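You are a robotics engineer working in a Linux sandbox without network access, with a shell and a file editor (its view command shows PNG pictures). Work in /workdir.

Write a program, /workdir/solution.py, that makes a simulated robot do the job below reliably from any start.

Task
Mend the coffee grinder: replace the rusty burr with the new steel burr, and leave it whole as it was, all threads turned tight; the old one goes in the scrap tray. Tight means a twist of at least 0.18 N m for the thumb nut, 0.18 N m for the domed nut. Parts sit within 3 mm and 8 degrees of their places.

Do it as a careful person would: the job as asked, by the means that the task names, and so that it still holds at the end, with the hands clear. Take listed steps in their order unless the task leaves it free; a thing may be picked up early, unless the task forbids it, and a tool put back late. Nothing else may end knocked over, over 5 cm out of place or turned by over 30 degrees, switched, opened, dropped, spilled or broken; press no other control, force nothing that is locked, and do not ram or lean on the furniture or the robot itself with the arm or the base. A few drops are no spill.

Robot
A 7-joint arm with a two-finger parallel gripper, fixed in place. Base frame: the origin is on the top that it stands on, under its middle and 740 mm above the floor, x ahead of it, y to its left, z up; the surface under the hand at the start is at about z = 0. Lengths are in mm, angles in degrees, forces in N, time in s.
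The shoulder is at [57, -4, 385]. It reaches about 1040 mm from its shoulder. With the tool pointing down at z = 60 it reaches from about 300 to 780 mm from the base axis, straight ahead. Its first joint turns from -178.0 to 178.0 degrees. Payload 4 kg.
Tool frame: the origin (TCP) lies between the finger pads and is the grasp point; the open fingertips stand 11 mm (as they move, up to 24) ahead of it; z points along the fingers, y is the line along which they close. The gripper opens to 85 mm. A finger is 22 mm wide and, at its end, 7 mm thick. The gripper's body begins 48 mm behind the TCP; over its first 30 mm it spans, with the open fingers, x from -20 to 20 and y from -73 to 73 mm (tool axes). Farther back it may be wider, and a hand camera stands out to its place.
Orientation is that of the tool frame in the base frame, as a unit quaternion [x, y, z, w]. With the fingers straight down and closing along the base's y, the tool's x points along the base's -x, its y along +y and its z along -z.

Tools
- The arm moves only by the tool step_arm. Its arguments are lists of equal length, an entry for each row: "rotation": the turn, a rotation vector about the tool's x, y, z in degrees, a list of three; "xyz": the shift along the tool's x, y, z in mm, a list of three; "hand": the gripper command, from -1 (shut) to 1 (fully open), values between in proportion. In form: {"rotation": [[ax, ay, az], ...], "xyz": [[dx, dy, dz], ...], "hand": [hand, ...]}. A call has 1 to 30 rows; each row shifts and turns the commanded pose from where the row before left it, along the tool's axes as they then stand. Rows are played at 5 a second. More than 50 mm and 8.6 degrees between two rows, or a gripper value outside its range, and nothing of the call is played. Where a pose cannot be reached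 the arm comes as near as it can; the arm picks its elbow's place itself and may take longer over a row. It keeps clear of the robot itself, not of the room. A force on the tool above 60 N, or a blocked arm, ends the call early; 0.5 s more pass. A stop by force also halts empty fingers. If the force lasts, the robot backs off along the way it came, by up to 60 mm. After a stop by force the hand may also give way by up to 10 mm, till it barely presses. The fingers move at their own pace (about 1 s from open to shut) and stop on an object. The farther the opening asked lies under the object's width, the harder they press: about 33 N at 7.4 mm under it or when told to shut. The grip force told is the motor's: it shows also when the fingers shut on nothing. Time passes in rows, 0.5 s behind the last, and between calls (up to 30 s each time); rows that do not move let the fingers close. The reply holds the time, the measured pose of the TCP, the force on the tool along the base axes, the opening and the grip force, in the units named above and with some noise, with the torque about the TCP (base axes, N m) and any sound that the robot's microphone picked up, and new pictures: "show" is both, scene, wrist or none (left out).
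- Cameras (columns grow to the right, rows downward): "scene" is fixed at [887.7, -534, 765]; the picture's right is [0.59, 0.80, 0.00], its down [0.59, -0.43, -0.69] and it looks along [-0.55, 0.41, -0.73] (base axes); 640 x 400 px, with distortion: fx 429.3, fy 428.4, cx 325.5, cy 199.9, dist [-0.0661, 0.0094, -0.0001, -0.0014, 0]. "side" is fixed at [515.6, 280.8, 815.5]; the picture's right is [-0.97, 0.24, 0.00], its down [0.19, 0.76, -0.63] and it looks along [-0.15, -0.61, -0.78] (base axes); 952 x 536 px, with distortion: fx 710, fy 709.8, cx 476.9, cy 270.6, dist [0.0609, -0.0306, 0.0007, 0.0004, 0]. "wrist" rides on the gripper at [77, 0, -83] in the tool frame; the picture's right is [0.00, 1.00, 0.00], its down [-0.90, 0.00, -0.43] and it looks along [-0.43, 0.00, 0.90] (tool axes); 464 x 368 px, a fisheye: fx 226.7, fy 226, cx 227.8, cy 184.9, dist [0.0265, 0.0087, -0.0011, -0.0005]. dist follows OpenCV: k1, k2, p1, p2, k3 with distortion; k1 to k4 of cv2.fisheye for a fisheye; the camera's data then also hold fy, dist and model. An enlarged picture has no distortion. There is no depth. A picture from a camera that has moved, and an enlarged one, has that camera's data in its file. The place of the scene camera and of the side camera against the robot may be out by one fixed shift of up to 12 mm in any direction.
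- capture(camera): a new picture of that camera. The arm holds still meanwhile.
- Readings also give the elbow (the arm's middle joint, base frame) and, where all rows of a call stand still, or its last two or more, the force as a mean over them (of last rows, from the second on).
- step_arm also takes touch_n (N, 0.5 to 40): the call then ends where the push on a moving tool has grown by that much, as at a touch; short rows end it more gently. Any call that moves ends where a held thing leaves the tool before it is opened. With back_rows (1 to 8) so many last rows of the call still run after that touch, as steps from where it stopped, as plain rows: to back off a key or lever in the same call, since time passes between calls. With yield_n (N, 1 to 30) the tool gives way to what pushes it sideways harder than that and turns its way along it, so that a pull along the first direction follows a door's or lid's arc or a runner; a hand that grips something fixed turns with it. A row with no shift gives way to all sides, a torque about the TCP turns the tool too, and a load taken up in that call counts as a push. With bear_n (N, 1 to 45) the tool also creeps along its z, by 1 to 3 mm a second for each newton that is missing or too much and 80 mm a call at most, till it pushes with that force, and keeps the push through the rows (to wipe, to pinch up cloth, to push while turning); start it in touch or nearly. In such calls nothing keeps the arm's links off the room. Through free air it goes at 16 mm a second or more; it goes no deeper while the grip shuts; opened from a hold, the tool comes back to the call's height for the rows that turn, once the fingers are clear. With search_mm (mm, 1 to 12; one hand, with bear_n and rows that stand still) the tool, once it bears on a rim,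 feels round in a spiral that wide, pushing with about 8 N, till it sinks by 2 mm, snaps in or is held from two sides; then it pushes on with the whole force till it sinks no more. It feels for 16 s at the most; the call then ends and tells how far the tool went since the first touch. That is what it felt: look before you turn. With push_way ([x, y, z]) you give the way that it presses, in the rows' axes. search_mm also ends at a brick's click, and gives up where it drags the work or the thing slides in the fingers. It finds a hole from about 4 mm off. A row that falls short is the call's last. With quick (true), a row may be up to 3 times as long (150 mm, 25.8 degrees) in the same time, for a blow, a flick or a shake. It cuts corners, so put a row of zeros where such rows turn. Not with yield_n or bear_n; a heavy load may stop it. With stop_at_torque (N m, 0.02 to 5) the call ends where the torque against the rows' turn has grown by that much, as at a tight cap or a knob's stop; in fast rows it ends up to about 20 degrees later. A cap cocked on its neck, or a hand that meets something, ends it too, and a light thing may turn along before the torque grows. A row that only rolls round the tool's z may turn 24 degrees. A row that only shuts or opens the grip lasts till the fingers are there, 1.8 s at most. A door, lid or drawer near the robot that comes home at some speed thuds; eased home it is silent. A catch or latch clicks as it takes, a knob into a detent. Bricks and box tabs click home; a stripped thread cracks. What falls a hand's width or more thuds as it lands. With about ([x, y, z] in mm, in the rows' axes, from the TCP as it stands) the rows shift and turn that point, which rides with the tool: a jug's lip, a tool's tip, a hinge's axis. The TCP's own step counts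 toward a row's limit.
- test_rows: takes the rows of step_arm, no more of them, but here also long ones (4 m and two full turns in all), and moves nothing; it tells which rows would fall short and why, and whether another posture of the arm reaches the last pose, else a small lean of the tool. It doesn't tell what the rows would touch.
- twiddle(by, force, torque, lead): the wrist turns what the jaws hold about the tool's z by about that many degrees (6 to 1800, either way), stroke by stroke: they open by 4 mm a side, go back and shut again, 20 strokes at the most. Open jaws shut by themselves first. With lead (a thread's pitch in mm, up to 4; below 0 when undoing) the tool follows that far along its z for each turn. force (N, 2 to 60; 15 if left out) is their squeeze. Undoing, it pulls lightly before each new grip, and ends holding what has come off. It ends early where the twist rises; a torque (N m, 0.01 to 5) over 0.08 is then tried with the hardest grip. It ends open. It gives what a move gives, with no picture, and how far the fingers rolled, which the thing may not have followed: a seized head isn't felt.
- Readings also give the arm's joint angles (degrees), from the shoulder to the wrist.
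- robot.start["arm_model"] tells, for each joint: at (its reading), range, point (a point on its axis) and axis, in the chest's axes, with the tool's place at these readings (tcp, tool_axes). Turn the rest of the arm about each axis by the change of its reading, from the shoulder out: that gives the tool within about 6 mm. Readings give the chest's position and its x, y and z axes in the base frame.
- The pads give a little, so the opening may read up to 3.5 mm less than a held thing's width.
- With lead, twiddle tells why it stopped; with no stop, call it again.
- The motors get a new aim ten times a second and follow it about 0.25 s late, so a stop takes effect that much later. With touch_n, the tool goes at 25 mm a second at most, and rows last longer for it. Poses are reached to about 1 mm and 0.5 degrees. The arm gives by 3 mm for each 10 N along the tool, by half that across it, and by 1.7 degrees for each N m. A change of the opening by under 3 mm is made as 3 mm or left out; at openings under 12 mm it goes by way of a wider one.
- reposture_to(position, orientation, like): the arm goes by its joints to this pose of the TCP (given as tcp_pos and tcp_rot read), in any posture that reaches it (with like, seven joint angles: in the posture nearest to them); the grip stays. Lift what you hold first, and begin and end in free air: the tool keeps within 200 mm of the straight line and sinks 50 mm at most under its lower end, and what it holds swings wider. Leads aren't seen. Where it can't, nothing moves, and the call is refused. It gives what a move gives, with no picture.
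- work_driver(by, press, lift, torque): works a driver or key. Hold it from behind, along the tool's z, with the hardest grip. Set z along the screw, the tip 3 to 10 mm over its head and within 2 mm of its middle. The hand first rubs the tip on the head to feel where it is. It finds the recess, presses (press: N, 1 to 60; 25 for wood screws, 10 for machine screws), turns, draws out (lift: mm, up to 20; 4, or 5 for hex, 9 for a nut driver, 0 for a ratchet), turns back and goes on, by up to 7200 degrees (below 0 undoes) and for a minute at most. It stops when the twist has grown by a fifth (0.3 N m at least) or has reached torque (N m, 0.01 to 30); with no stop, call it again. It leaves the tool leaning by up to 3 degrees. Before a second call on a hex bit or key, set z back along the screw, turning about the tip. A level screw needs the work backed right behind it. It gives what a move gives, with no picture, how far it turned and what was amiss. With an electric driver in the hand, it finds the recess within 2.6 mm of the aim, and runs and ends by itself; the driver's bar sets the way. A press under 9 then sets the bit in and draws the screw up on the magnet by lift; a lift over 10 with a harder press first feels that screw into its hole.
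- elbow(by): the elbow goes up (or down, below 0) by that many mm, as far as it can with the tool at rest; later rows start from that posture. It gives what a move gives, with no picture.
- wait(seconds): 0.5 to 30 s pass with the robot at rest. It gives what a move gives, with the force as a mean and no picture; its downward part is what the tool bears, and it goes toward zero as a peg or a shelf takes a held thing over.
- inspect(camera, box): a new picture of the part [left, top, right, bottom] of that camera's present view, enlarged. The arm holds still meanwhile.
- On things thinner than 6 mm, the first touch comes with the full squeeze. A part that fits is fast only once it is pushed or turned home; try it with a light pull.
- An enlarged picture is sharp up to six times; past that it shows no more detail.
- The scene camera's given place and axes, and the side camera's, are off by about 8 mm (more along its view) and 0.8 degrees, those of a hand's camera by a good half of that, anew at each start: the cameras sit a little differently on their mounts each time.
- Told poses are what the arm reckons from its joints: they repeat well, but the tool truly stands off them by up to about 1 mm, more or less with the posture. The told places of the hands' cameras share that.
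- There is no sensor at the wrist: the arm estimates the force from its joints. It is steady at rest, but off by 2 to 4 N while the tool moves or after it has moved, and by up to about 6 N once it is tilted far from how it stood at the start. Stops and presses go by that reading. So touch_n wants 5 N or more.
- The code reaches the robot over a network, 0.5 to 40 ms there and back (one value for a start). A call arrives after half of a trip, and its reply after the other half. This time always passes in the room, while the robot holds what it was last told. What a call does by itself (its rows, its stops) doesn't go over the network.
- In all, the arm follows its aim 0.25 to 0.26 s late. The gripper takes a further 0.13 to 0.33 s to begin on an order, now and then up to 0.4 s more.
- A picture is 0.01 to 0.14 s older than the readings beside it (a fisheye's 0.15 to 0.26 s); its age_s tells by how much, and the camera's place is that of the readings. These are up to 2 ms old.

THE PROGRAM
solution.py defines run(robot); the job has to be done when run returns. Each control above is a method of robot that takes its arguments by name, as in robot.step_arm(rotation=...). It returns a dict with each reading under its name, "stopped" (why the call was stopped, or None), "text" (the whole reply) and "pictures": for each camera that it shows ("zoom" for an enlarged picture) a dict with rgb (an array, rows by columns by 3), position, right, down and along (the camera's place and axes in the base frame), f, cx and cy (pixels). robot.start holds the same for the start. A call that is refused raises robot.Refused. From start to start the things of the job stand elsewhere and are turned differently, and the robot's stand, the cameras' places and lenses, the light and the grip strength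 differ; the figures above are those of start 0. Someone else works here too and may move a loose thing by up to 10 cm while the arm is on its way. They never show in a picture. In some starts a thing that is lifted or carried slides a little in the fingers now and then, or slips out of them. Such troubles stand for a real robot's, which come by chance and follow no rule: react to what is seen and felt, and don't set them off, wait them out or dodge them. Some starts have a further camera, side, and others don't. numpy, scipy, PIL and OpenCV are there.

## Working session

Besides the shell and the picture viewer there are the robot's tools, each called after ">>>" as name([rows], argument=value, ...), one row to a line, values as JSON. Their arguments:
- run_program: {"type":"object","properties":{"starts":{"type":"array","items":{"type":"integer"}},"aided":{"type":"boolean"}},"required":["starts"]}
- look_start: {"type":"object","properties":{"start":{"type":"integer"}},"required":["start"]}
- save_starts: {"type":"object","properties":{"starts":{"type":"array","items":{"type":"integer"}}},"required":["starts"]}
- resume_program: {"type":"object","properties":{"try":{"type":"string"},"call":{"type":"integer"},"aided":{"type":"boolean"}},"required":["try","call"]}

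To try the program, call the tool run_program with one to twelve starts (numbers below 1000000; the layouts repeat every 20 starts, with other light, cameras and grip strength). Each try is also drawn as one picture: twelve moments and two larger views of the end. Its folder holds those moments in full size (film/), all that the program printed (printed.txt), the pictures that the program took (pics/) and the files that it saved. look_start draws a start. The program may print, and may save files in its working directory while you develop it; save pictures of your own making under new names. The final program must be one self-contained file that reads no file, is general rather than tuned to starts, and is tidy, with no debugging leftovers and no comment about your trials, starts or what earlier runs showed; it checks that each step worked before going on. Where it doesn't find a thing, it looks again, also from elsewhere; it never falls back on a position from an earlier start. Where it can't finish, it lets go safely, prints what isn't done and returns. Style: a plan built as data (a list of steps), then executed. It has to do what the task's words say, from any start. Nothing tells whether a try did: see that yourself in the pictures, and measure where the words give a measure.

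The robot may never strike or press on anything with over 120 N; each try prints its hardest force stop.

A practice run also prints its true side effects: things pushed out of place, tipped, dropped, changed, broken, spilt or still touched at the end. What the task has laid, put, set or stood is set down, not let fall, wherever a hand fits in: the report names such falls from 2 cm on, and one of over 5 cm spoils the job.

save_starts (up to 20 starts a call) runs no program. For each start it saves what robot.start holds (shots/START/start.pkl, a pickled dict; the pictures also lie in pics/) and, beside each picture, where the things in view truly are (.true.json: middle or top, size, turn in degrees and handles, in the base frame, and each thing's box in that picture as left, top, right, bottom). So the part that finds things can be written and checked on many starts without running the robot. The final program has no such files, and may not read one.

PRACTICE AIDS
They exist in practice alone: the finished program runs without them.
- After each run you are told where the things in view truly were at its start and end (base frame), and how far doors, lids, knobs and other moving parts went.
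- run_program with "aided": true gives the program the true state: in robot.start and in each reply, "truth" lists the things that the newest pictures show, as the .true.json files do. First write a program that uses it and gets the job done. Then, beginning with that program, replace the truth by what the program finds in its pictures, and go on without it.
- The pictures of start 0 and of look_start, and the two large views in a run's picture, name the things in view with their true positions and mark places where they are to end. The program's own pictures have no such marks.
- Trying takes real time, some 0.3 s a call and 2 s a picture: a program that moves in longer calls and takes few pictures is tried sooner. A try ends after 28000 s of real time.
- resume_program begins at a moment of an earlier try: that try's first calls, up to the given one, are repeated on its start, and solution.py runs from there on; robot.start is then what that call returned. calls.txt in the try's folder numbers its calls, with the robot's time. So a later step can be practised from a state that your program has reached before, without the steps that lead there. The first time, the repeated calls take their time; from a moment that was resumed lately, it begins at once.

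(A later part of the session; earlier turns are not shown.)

>>> run_program(starts=[80,83,85,86,89,92,93,97,98,99,101,111])

```text
start 80: the program ran to its end; ended at 1459 s after 1169 calls; force stops 0; side effects: none; picture: runs/045_start80/film.png
truly, at the start (base frame, mm): new steel burr middle [359.0, -217.0, 30.0], turned 147.0 degrees; bridge bar middle [480.0, -195.0, 119.0], turned 0.0 degrees; grinder crank middle [480.0, -232.0, 150.0], turned 0.0 degrees; thumb nut middle [418.0, -195.0, 132.0], turned 0.0 degrees; thumb nut middle [542.0, -195.0, 132.0], turned 0.0 degrees; domed nut middle [480.0, -195.0, 160.0], turned 0.0 degrees; rusty burr middle [480.0, -195.0, 90.0], turned 0.0 degrees; mend scrap top [652.0, -175.0, 13.0], turned -4.0 degrees; blue coffee grinder middle [480.0, -195.0, 85.0], turned 0.0 degrees; grey project board middle [480.0, -215.0, 5.0], turned 0.0 degrees
truly, at the end (base frame, mm): new steel burr middle [483.0, -197.0, 90.0], turned 168.0 degrees; bridge bar middle [484.0, -197.0, 119.0], turned -1.0 degrees; grinder crank middle [482.0, -233.0, 150.0], turned -1.0 degrees; thumb nut middle [421.0, -196.0, 132.0], turned -139.0 degrees; thumb nut middle [545.0, -198.0, 132.0], turned -70.0 degrees; domed nut middle [483.0, -197.0, 160.0], turned -149.0 degrees; rusty burr middle [655.0, -176.0, 34.0], turned 18.0 degrees; mend scrap top [654.0, -177.0, 13.0], turned -4.0 degrees; blue coffee grinder middle [483.0, -197.0, 85.0], turned -1.0 degrees; grey project board middle [482.0, -217.0, 5.0], turned 0.0 degrees; scrap tray middle [654.0, -177.0, 21.0], turned -4.0 degrees
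The grinder is mended.

start 83: the program ran to its end; ended at 1445 s after 1144 calls; force stops 0; side effects: none; picture: runs/045_start83/film.png
truly, at the start (base frame, mm): new steel burr middle [479.0, 151.0, 30.0], turned 28.0 degrees; bridge bar middle [445.0, 380.0, 119.0], turned 90.0 degrees; grinder crank middle [482.0, 380.0, 150.0], turned 90.0 degrees; thumb nut middle [445.0, 318.0, 132.0], turned 90.0 degrees; thumb nut middle [445.0, 442.0, 132.0], turned 90.0 degrees; domed nut middle [445.0, 380.0, 160.0], turned 90.0 degrees; rusty burr middle [445.0, 380.0, 90.0], turned 90.0 degrees; mend scrap top [425.0, 552.0, 13.0], turned 86.0 degrees; blue coffee grinder middle [445.0, 380.0, 85.0], turned 90.0 degrees
truly, at the end (base frame, mm): new steel burr middle [446.0, 379.0, 90.0], turned 57.0 degrees; bridge bar middle [446.0, 380.0, 119.0], turned 90.0 degrees; grinder crank middle [482.0, 379.0, 150.0], turned 90.0 degrees; thumb nut middle [445.0, 317.0, 132.0], turned -54.0 degrees; thumb nut middle [446.0, 441.0, 132.0], turned -34.0 degrees; domed nut middle [446.0, 379.0, 160.0], turned -63.0 degrees; rusty burr middle [425.0, 552.0, 34.0], turned 96.0 degrees; mend scrap top [425.0, 552.0, 13.0], turned 86.0 degrees; blue coffee grinder middle [446.0, 379.0, 85.0], turned 90.0 degrees; grey project board middle [465.0, 380.0, 5.0], turned 90.0 degrees; scrap tray middle [425.0, 552.0, 21.0], turned 86.0 degrees
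The grinder is mended.

start 85: the program ran to its end; ended at 1568 s after 1186 calls; force stops 0; side effects: none; picture: runs/045_start85/film.png
truly, at the start (base frame, mm): new steel burr middle [358.0, 326.0, 30.0], turned 90.0 degrees; bridge bar middle [445.0, 480.0, 119.0], turned 90.0 degrees; grinder crank middle [482.0, 480.0, 150.0], turned 90.0 degrees; thumb nut middle [445.0, 418.0, 132.0], turned 90.0 degrees; thumb nut middle [445.0, 542.0, 132.0], turned 90.0 degrees; domed nut middle [445.0, 480.0, 160.0], turned 90.0 degrees; rusty burr middle [445.0, 480.0, 90.0], turned 90.0 degrees; mend scrap top [425.0, 652.0, 13.0], turned 86.0 degrees; blue coffee grinder middle [445.0, 480.0, 85.0], turned 90.0 degrees
truly, at the end (base frame, mm): new steel burr middle [447.0, 479.0, 90.0], turned 74.0 degrees; bridge bar middle [447.0, 479.0, 119.0], turned 90.0 degrees; grinder crank middle [483.0, 479.0, 150.0], turned 90.0 degrees; thumb nut middle [447.0, 417.0, 132.0], turned -150.0 degrees; thumb nut middle [446.0, 541.0, 132.0], turned 34.0 degrees; domed nut middle [447.0, 479.0, 160.0], turned -173.0 degrees; rusty burr middle [428.0, 655.0, 34.0], turned 97.0 degrees; mend scrap top [426.0, 652.0, 13.0], turned 86.0 degrees; blue coffee grinder middle [447.0, 479.0, 85.0], turned 90.0 degrees; grey project board middle [466.0, 480.0, 5.0], turned 90.0 degrees; scrap tray middle [426.0, 652.0, 21.0], turned 86.0 degrees
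The grinder is mended.

start 86: the program ran to its end; ended at 1451 s after 1155 calls; force stops 0; side effects: none; picture: runs/045_start86/film.png
truly, at the start (base frame, mm): new steel burr middle [403.0, -122.0, 30.0], turned 156.0 degrees; bridge bar middle [430.0, 5.0, 119.0], turned 0.0 degrees; grinder crank middle [430.0, -32.0, 150.0], turned 0.0 degrees; thumb nut middle [368.0, 5.0, 132.0], turned 0.0 degrees; thumb nut middle [492.0, 5.0, 132.0], turned 0.0 degrees; domed nut middle [430.0, 5.0, 160.0], turned 0.0 degrees; rusty burr middle [430.0, 5.0, 90.0], turned 0.0 degrees; mend scrap top [602.0, 25.0, 13.0], turned -4.0 degrees; blue coffee grinder middle [430.0, 5.0, 85.0], turned 0.0 degrees; grey project board middle [430.0, -15.0, 5.0], turned 0.0 degrees; scrap tray middle [602.0, 25.0, 21.0], turned -4.0 degrees
truly, at the end (base frame, mm): new steel burr middle [431.0, -4.0, 90.0], turned 170.0 degrees; bridge bar middle [430.0, -4.0, 119.0], turned 2.0 degrees; grinder crank middle [432.0, -40.0, 150.0], turned 2.0 degrees; thumb nut middle [368.0, -6.0, 132.0], turned 70.0 degrees; thumb nut middle [492.0, -2.0, 132.0], turned 28.0 degrees; domed nut middle [430.0, -4.0, 160.0], turned -119.0 degrees; rusty burr middle [604.0, 26.0, 34.0], turned -4.0 degrees; mend scrap top [603.0, 25.0, 13.0], turned -4.0 degrees; blue coffee grinder middle [430.0, -4.0, 85.0], turned 2.0 degrees; grey project board middle [431.0, -15.0, 5.0], turned 0.0 degrees; scrap tray middle [603.0, 25.0, 21.0], turned -4.0 degrees
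The grinder is mended.

start 89: the program ran to its end; ended at 1487 s after 1169 calls; force stops 0; side effects: none; picture: runs/045_start89/film.png
truly, at the start (base frame, mm): new steel burr middle [587.0, -75.0, 30.0], turned -130.0 degrees; bridge bar middle [654.0, 25.0, 119.0], turned 45.0 degrees; grinder crank middle [680.0, -1.0, 150.0], turned 45.0 degrees; thumb nut middle [610.0, -19.0, 132.0], turned 45.0 degrees; thumb nut middle [698.0, 69.0, 132.0], turned 45.0 degrees; domed nut middle [654.0, 25.0, 160.0], turned 45.0 degrees; rusty burr middle [654.0, 25.0, 90.0], turned 45.0 degrees; mend scrap top [762.0, 161.0, 13.0], turned 41.0 degrees; blue coffee grinder middle [654.0, 25.0, 85.0], turned 45.0 degrees
truly, at the end (base frame, mm): new steel burr middle [656.0, 25.0, 90.0], turned -128.0 degrees; bridge bar middle [656.0, 25.0, 119.0], turned 45.0 degrees; grinder crank middle [681.0, -1.0, 150.0], turned 45.0 degrees; thumb nut middle [612.0, -18.0, 132.0], turned -65.0 degrees; thumb nut middle [700.0, 69.0, 132.0], turned -10.0 degrees; domed nut middle [656.0, 25.0, 160.0], turned -94.0 degrees; rusty burr middle [764.0, 161.0, 34.0], turned 60.0 degrees; mend scrap top [763.0, 161.0, 13.0], turned 41.0 degrees; blue coffee grinder middle [656.0, 25.0, 85.0], turned 45.0 degrees; grey project board middle [670.0, 11.0, 5.0], turned 45.0 degrees; scrap tray middle [763.0, 161.0, 21.0], turned 41.0 degrees
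The grinder is mended.

start 92: the program ran to its end; ended at 1504 s after 1201 calls; force stops 0; side effects: none; picture: runs/045_start92/film.png
truly, at the start (base frame, mm): new steel burr middle [456.0, 379.0, 30.0], turned 175.0 degrees; bridge bar middle [345.0, 480.0, 119.0], turned 90.0 degrees; grinder crank middle [382.0, 480.0, 150.0], turned 90.0 degrees; thumb nut middle [345.0, 418.0, 132.0], turned 90.0 degrees; thumb nut middle [345.0, 542.0, 132.0], turned 90.0 degrees; domed nut middle [345.0, 480.0, 160.0], turned 90.0 degrees; rusty burr middle [345.0, 480.0, 90.0], turned 90.0 degrees; mend scrap top [325.0, 652.0, 13.0], turned 86.0 degrees
truly, at the end (base frame, mm): new steel burr middle [347.0, 480.0, 90.0], turned -161.0 degrees; bridge bar middle [346.0, 481.0, 119.0], turned 90.0 degrees; grinder crank middle [382.0, 481.0, 150.0], turned 90.0 degrees; thumb nut middle [347.0, 418.0, 132.0], turned -54.0 degrees; thumb nut middle [346.0, 542.0, 132.0], turned 11.0 degrees; domed nut middle [346.0, 480.0, 160.0], turned 35.0 degrees; rusty burr middle [326.0, 653.0, 34.0], turned 113.0 degrees; mend scrap top [326.0, 653.0, 13.0], turned 86.0 degrees; blue coffee grinder middle [346.0, 480.0, 85.0], turned 90.0 degrees; grey project board middle [366.0, 481.0, 5.0], turned 90.0 degrees; scrap tray middle [326.0, 653.0, 21.0], turned 86.0 degrees
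The grinder is mended.

start 93: the program ran to its end; ended at 1548 s after 1263 calls; force stops 0; side effects: none; picture: runs/045_start93/film.png
truly, at the start (base frame, mm): new steel burr middle [349.0, -162.0, 30.0], turned 173.0 degrees; bridge bar middle [380.0, -45.0, 119.0], turned 0.0 degrees; grinder crank middle [380.0, -82.0, 150.0], turned 0.0 degrees; thumb nut middle [318.0, -45.0, 132.0], turned 0.0 degrees; thumb nut middle [442.0, -45.0, 132.0], turned 0.0 degrees; domed nut middle [380.0, -45.0, 160.0], turned 0.0 degrees; rusty burr middle [380.0, -45.0, 90.0], turned 0.0 degrees; mend scrap top [552.0, -25.0, 13.0], turned -4.0 degrees; blue coffee grinder middle [380.0, -45.0, 85.0], turned 0.0 degrees; scrap tray middle [552.0, -25.0, 21.0], turned -4.0 degrees; grey project board middle [380.0, -65.0, 5.0], turned 0.0 degrees
truly, at the end (base frame, mm): new steel burr middle [371.0, -40.0, 90.0], turned -175.0 degrees; bridge bar middle [372.0, -39.0, 119.0], turned -4.0 degrees; grinder crank middle [368.0, -76.0, 150.0], turned -4.0 degrees; thumb nut middle [309.0, -36.0, 132.0], turned 20.0 degrees; thumb nut middle [433.0, -44.0, 132.0], turned -132.0 degrees; domed nut middle [371.0, -40.0, 160.0], turned -156.0 degrees; rusty burr middle [555.0, -24.0, 34.0], turned -3.0 degrees; mend scrap top [554.0, -24.0, 13.0], turned -4.0 degrees; blue coffee grinder middle [371.0, -40.0, 85.0], turned -4.0 degrees; grey project board middle [382.0, -63.0, 5.0], turned 0.0 degrees; scrap tray middle [554.0, -24.0, 21.0], turned -4.0 degrees
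The grinder is mended.

start 97: the program ran to its end; ended at 1495 s after 1198 calls; force stops 0; side effects: none; picture: runs/045_start97/film.png
truly, at the start (base frame, mm): new steel burr middle [285.0, -208.0, 30.0], turned 13.0 degrees; bridge bar middle [480.0, -195.0, 119.0], turned 0.0 degrees; grinder crank middle [480.0, -232.0, 150.0], turned 0.0 degrees; thumb nut middle [418.0, -195.0, 132.0], turned 0.0 degrees; thumb nut middle [542.0, -195.0, 132.0], turned 0.0 degrees; domed nut middle [480.0, -195.0, 160.0], turned 0.0 degrees; rusty burr middle [480.0, -195.0, 90.0], turned 0.0 degrees; mend scrap top [652.0, -175.0, 13.0], turned -4.0 degrees; blue coffee grinder middle [480.0, -195.0, 85.0], turned 0.0 degrees; grey project board middle [480.0, -215.0, 5.0], turned 0.0 degrees
truly, at the end (base frame, mm): new steel burr middle [481.0, -199.0, 90.0], turned 33.0 degrees; bridge bar middle [480.0, -199.0, 119.0], turned 0.0 degrees; grinder crank middle [481.0, -235.0, 150.0], turned 0.0 degrees; thumb nut middle [418.0, -199.0, 132.0], turned -127.0 degrees; thumb nut middle [542.0, -198.0, 132.0], turned -66.0 degrees; domed nut middle [480.0, -199.0, 160.0], turned -138.0 degrees; rusty burr middle [653.0, -176.0, 34.0], turned 17.0 degrees; mend scrap top [653.0, -176.0, 13.0], turned -4.0 degrees; blue coffee grinder middle [480.0, -199.0, 85.0], turned 0.0 degrees; grey project board middle [481.0, -216.0, 5.0], turned 0.0 degrees; scrap tray middle [653.0, -176.0, 21.0], turned -4.0 degrees
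Trouble: the crank slipped out of the fingers.
The grinder is mended.

start 98: the program ran to its end; ended at 1487 s after 1172 calls; force stops 0; side effects: none; picture: runs/045_start98/film.png
truly, at the start (base frame, mm): new steel burr middle [391.0, 288.0, 30.0], turned 86.0 degrees; bridge bar middle [445.0, 480.0, 119.0], turned 90.0 degrees; grinder crank middle [482.0, 480.0, 150.0], turned 90.0 degrees; thumb nut middle [445.0, 418.0, 132.0], turned 90.0 degrees; thumb nut middle [445.0, 542.0, 132.0], turned 90.0 degrees; domed nut middle [445.0, 480.0, 160.0], turned 90.0 degrees; rusty burr middle [445.0, 480.0, 90.0], turned 90.0 degrees; mend scrap top [446.0, 639.0, 13.0], turned -10.0 degrees; blue coffee grinder middle [445.0, 480.0, 85.0], turned 90.0 degrees
truly, at the end (base frame, mm): new steel burr middle [445.0, 483.0, 90.0], turned 87.0 degrees; bridge bar middle [444.0, 482.0, 119.0], turned 90.0 degrees; grinder crank middle [481.0, 482.0, 150.0], turned 90.0 degrees; thumb nut middle [444.0, 420.0, 132.0], turned -68.0 degrees; thumb nut middle [445.0, 544.0, 132.0], turned 33.0 degrees; domed nut middle [445.0, 482.0, 160.0], turned -57.0 degrees; rusty burr middle [444.0, 633.0, 34.0], turned 101.0 degrees; mend scrap top [446.0, 641.0, 13.0], turned -10.0 degrees; blue coffee grinder middle [445.0, 482.0, 85.0], turned 90.0 degrees; grey project board middle [465.0, 482.0, 5.0], turned 90.0 degrees; scrap tray middle [446.0, 641.0, 21.0], turned -10.0 degrees
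The grinder is mended.

start 99: the program ran to its end; ended at 1441 s after 1153 calls; force stops 0; side effects: none; picture: runs/045_start99/film.png
truly, at the start (base frame, mm): new steel burr middle [222.0, -219.0, 30.0], turned 29.0 degrees; bridge bar middle [430.0, -145.0, 119.0], turned 0.0 degrees; grinder crank middle [430.0, -182.0, 150.0], turned 0.0 degrees; thumb nut middle [368.0, -145.0, 132.0], turned 0.0 degrees; thumb nut middle [492.0, -145.0, 132.0], turned 0.0 degrees; domed nut middle [430.0, -145.0, 160.0], turned 0.0 degrees; rusty burr middle [430.0, -145.0, 90.0], turned 0.0 degrees; mend scrap top [602.0, -125.0, 13.0], turned -4.0 degrees; blue coffee grinder middle [430.0, -145.0, 85.0], turned 0.0 degrees; grey project board middle [430.0, -165.0, 5.0], turned 0.0 degrees
truly, at the end (base frame, mm): new steel burr middle [428.0, -143.0, 90.0], turned 67.0 degrees; bridge bar middle [428.0, -143.0, 119.0], turned -2.0 degrees; grinder crank middle [427.0, -178.0, 150.0], turned -2.0 degrees; thumb nut middle [366.0, -140.0, 132.0], turned 23.0 degrees; thumb nut middle [490.0, -144.0, 132.0], turned -68.0 degrees; domed nut middle [428.0, -142.0, 160.0], turned -154.0 degrees; rusty burr middle [605.0, -126.0, 34.0], turned -5.0 degrees; mend scrap top [603.0, -125.0, 13.0], turned -4.0 degrees; blue coffee grinder middle [428.0, -142.0, 85.0], turned -2.0 degrees; grey project board middle [431.0, -164.0, 5.0], turned 0.0 degrees; scrap tray middle [603.0, -125.0, 21.0], turned -4.0 degrees
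The grinder is mended.

start 101: the program ran to its end; ended at 1660 s after 1276 calls; force stops 0; side effects: none; picture: runs/045_start101/film.png
truly, at the start (base frame, mm): new steel burr middle [741.0, -225.0, 30.0], turned 171.0 degrees; bridge bar middle [682.0, -53.0, 119.0], turned 135.0 degrees; grinder crank middle [708.0, -27.0, 150.0], turned 135.0 degrees; thumb nut middle [726.0, -97.0, 132.0], turned 135.0 degrees; thumb nut middle [639.0, -9.0, 132.0], turned 135.0 degrees; domed nut middle [682.0, -53.0, 160.0], turned 135.0 degrees; rusty burr middle [682.0, -53.0, 90.0], turned 135.0 degrees; mend scrap top [547.0, 54.0, 13.0], turned 131.0 degrees; yellow t-shirt middle [306.0, 208.0, 22.0], its own corners (two of the hem, then the upper outer ends) [[325.0, 259.0, 3.0], [308.0, 200.0, 2.0], [239.0, 228.0, 1.0], [419.0, 157.0, 1.0]], the middle of its top edge [299.0, 150.0, 2.0], 22% lying open
truly, at the end (base frame, mm): new steel burr middle [682.0, -55.0, 90.0], turned 167.0 degrees; bridge bar middle [683.0, -56.0, 119.0], turned 135.0 degrees; grinder crank middle [708.0, -29.0, 150.0], turned 136.0 degrees; thumb nut middle [727.0, -98.0, 132.0], turned 175.0 degrees; thumb nut middle [638.0, -12.0, 132.0], turned -27.0 degrees; domed nut middle [683.0, -55.0, 160.0], turned 13.0 degrees; rusty burr middle [547.0, 54.0, 34.0], turned 151.0 degrees; mend scrap top [547.0, 53.0, 13.0], turned 131.0 degrees; blue coffee grinder middle [683.0, -55.0, 85.0], turned 136.0 degrees; grey project board middle [697.0, -41.0, 5.0], turned 135.0 degrees; scrap tray middle [547.0, 53.0, 21.0], turned 131.0 degrees
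Trouble: the new burr slipped out of the fingers.
Trouble: the new burr slipped out of the fingers.
The grinder is mended.

start 111: the program ran to its end; ended at 1453 s after 1146 calls; force stops 0; side effects: none; picture: runs/045_start111/film.png
truly, at the start (base frame, mm): new steel burr middle [453.0, 230.0, 27.0], turned -103.0 degrees; bridge bar middle [445.0, 480.0, 119.0], turned 90.0 degrees; grinder crank middle [482.0, 480.0, 150.0], turned 90.0 degrees; thumb nut middle [445.0, 418.0, 132.0], turned 90.0 degrees; thumb nut middle [445.0, 542.0, 132.0], turned 90.0 degrees; domed nut middle [445.0, 480.0, 160.0], turned 90.0 degrees; rusty burr middle [445.0, 480.0, 90.0], turned 90.0 degrees; mend scrap top [425.0, 652.0, 13.0], turned 86.0 degrees; blue coffee grinder middle [445.0, 480.0, 85.0], turned 90.0 degrees
truly, at the end (base frame, mm): new steel burr middle [449.0, 479.0, 90.0], turned -81.0 degrees; bridge bar middle [448.0, 478.0, 119.0], turned 91.0 degrees; grinder crank middle [484.0, 480.0, 150.0], turned 91.0 degrees; thumb nut middle [449.0, 417.0, 132.0], turned -11.0 degrees; thumb nut middle [447.0, 541.0, 132.0], turned 43.0 degrees; domed nut middle [448.0, 479.0, 160.0], turned -67.0 degrees; rusty burr middle [431.0, 660.0, 34.0], turned 99.0 degrees; mend scrap top [426.0, 652.0, 13.0], turned 86.0 degrees; blue coffee grinder middle [448.0, 479.0, 85.0], turned 91.0 degrees; grey project board middle [466.0, 480.0, 5.0], turned 90.0 degrees; scrap tray middle [426.0, 652.0, 21.0], turned 86.0 degrees
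The grinder is mended.
```

View /workdir/runs/045_start101/film.png

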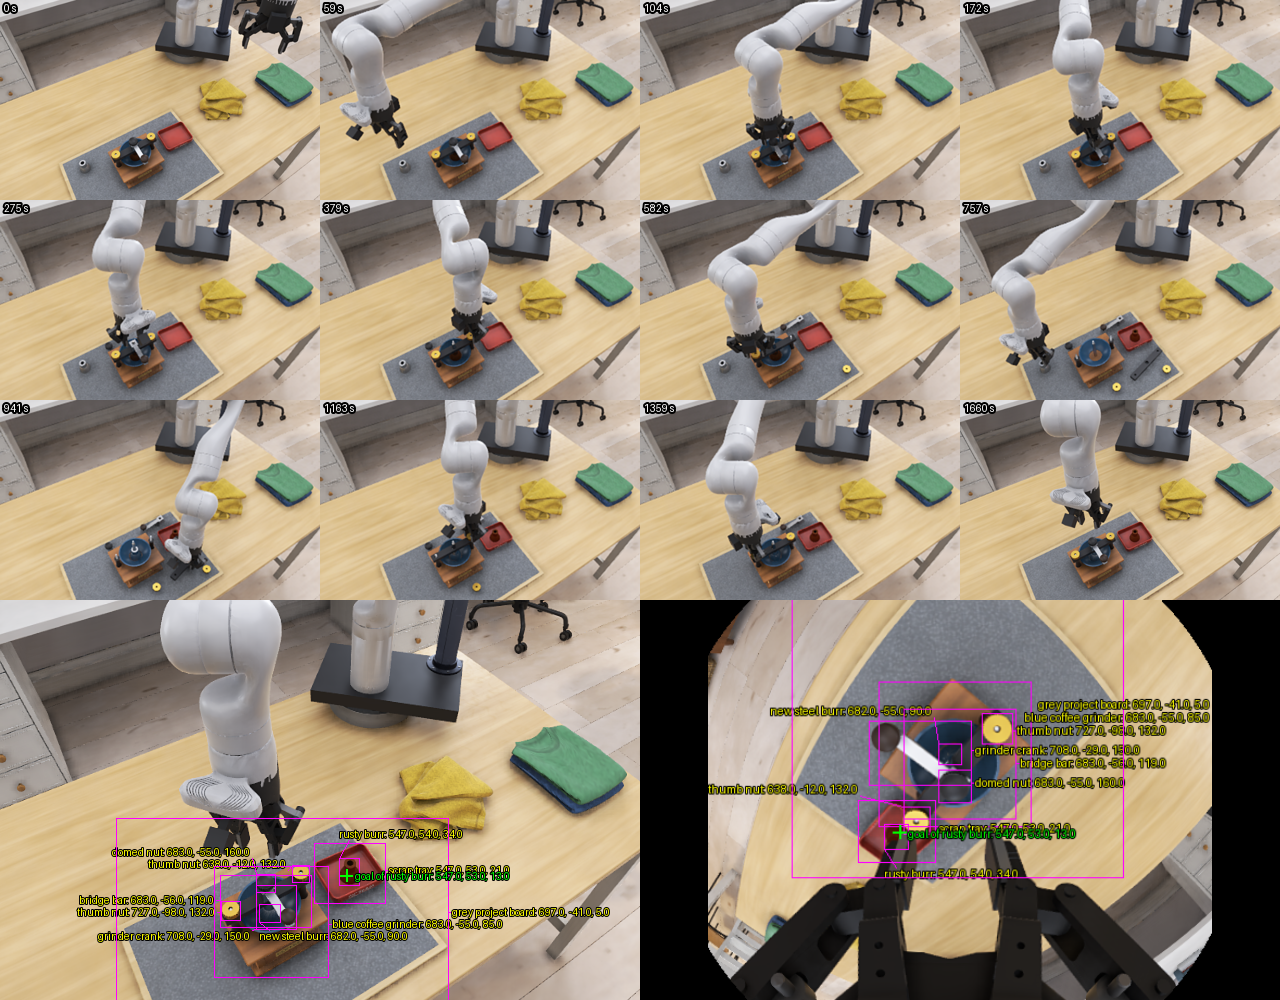

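```bash
cd /workdir && md5sum solution.py runs/045_start111/solution.py; cat runs/045_start*/printed.txt | sort | uniq -c
```

```text
0cb860c9187109b79626bb1d4d158106  solution.py
0cb860c9187109b79626bb1d4d158106  runs/045_start111/solution.py
     12 The grinder is mended.
      1 Trouble: the crank slipped out of the fingers.
      2 Trouble: the new burr slipped out of the fingers.
```

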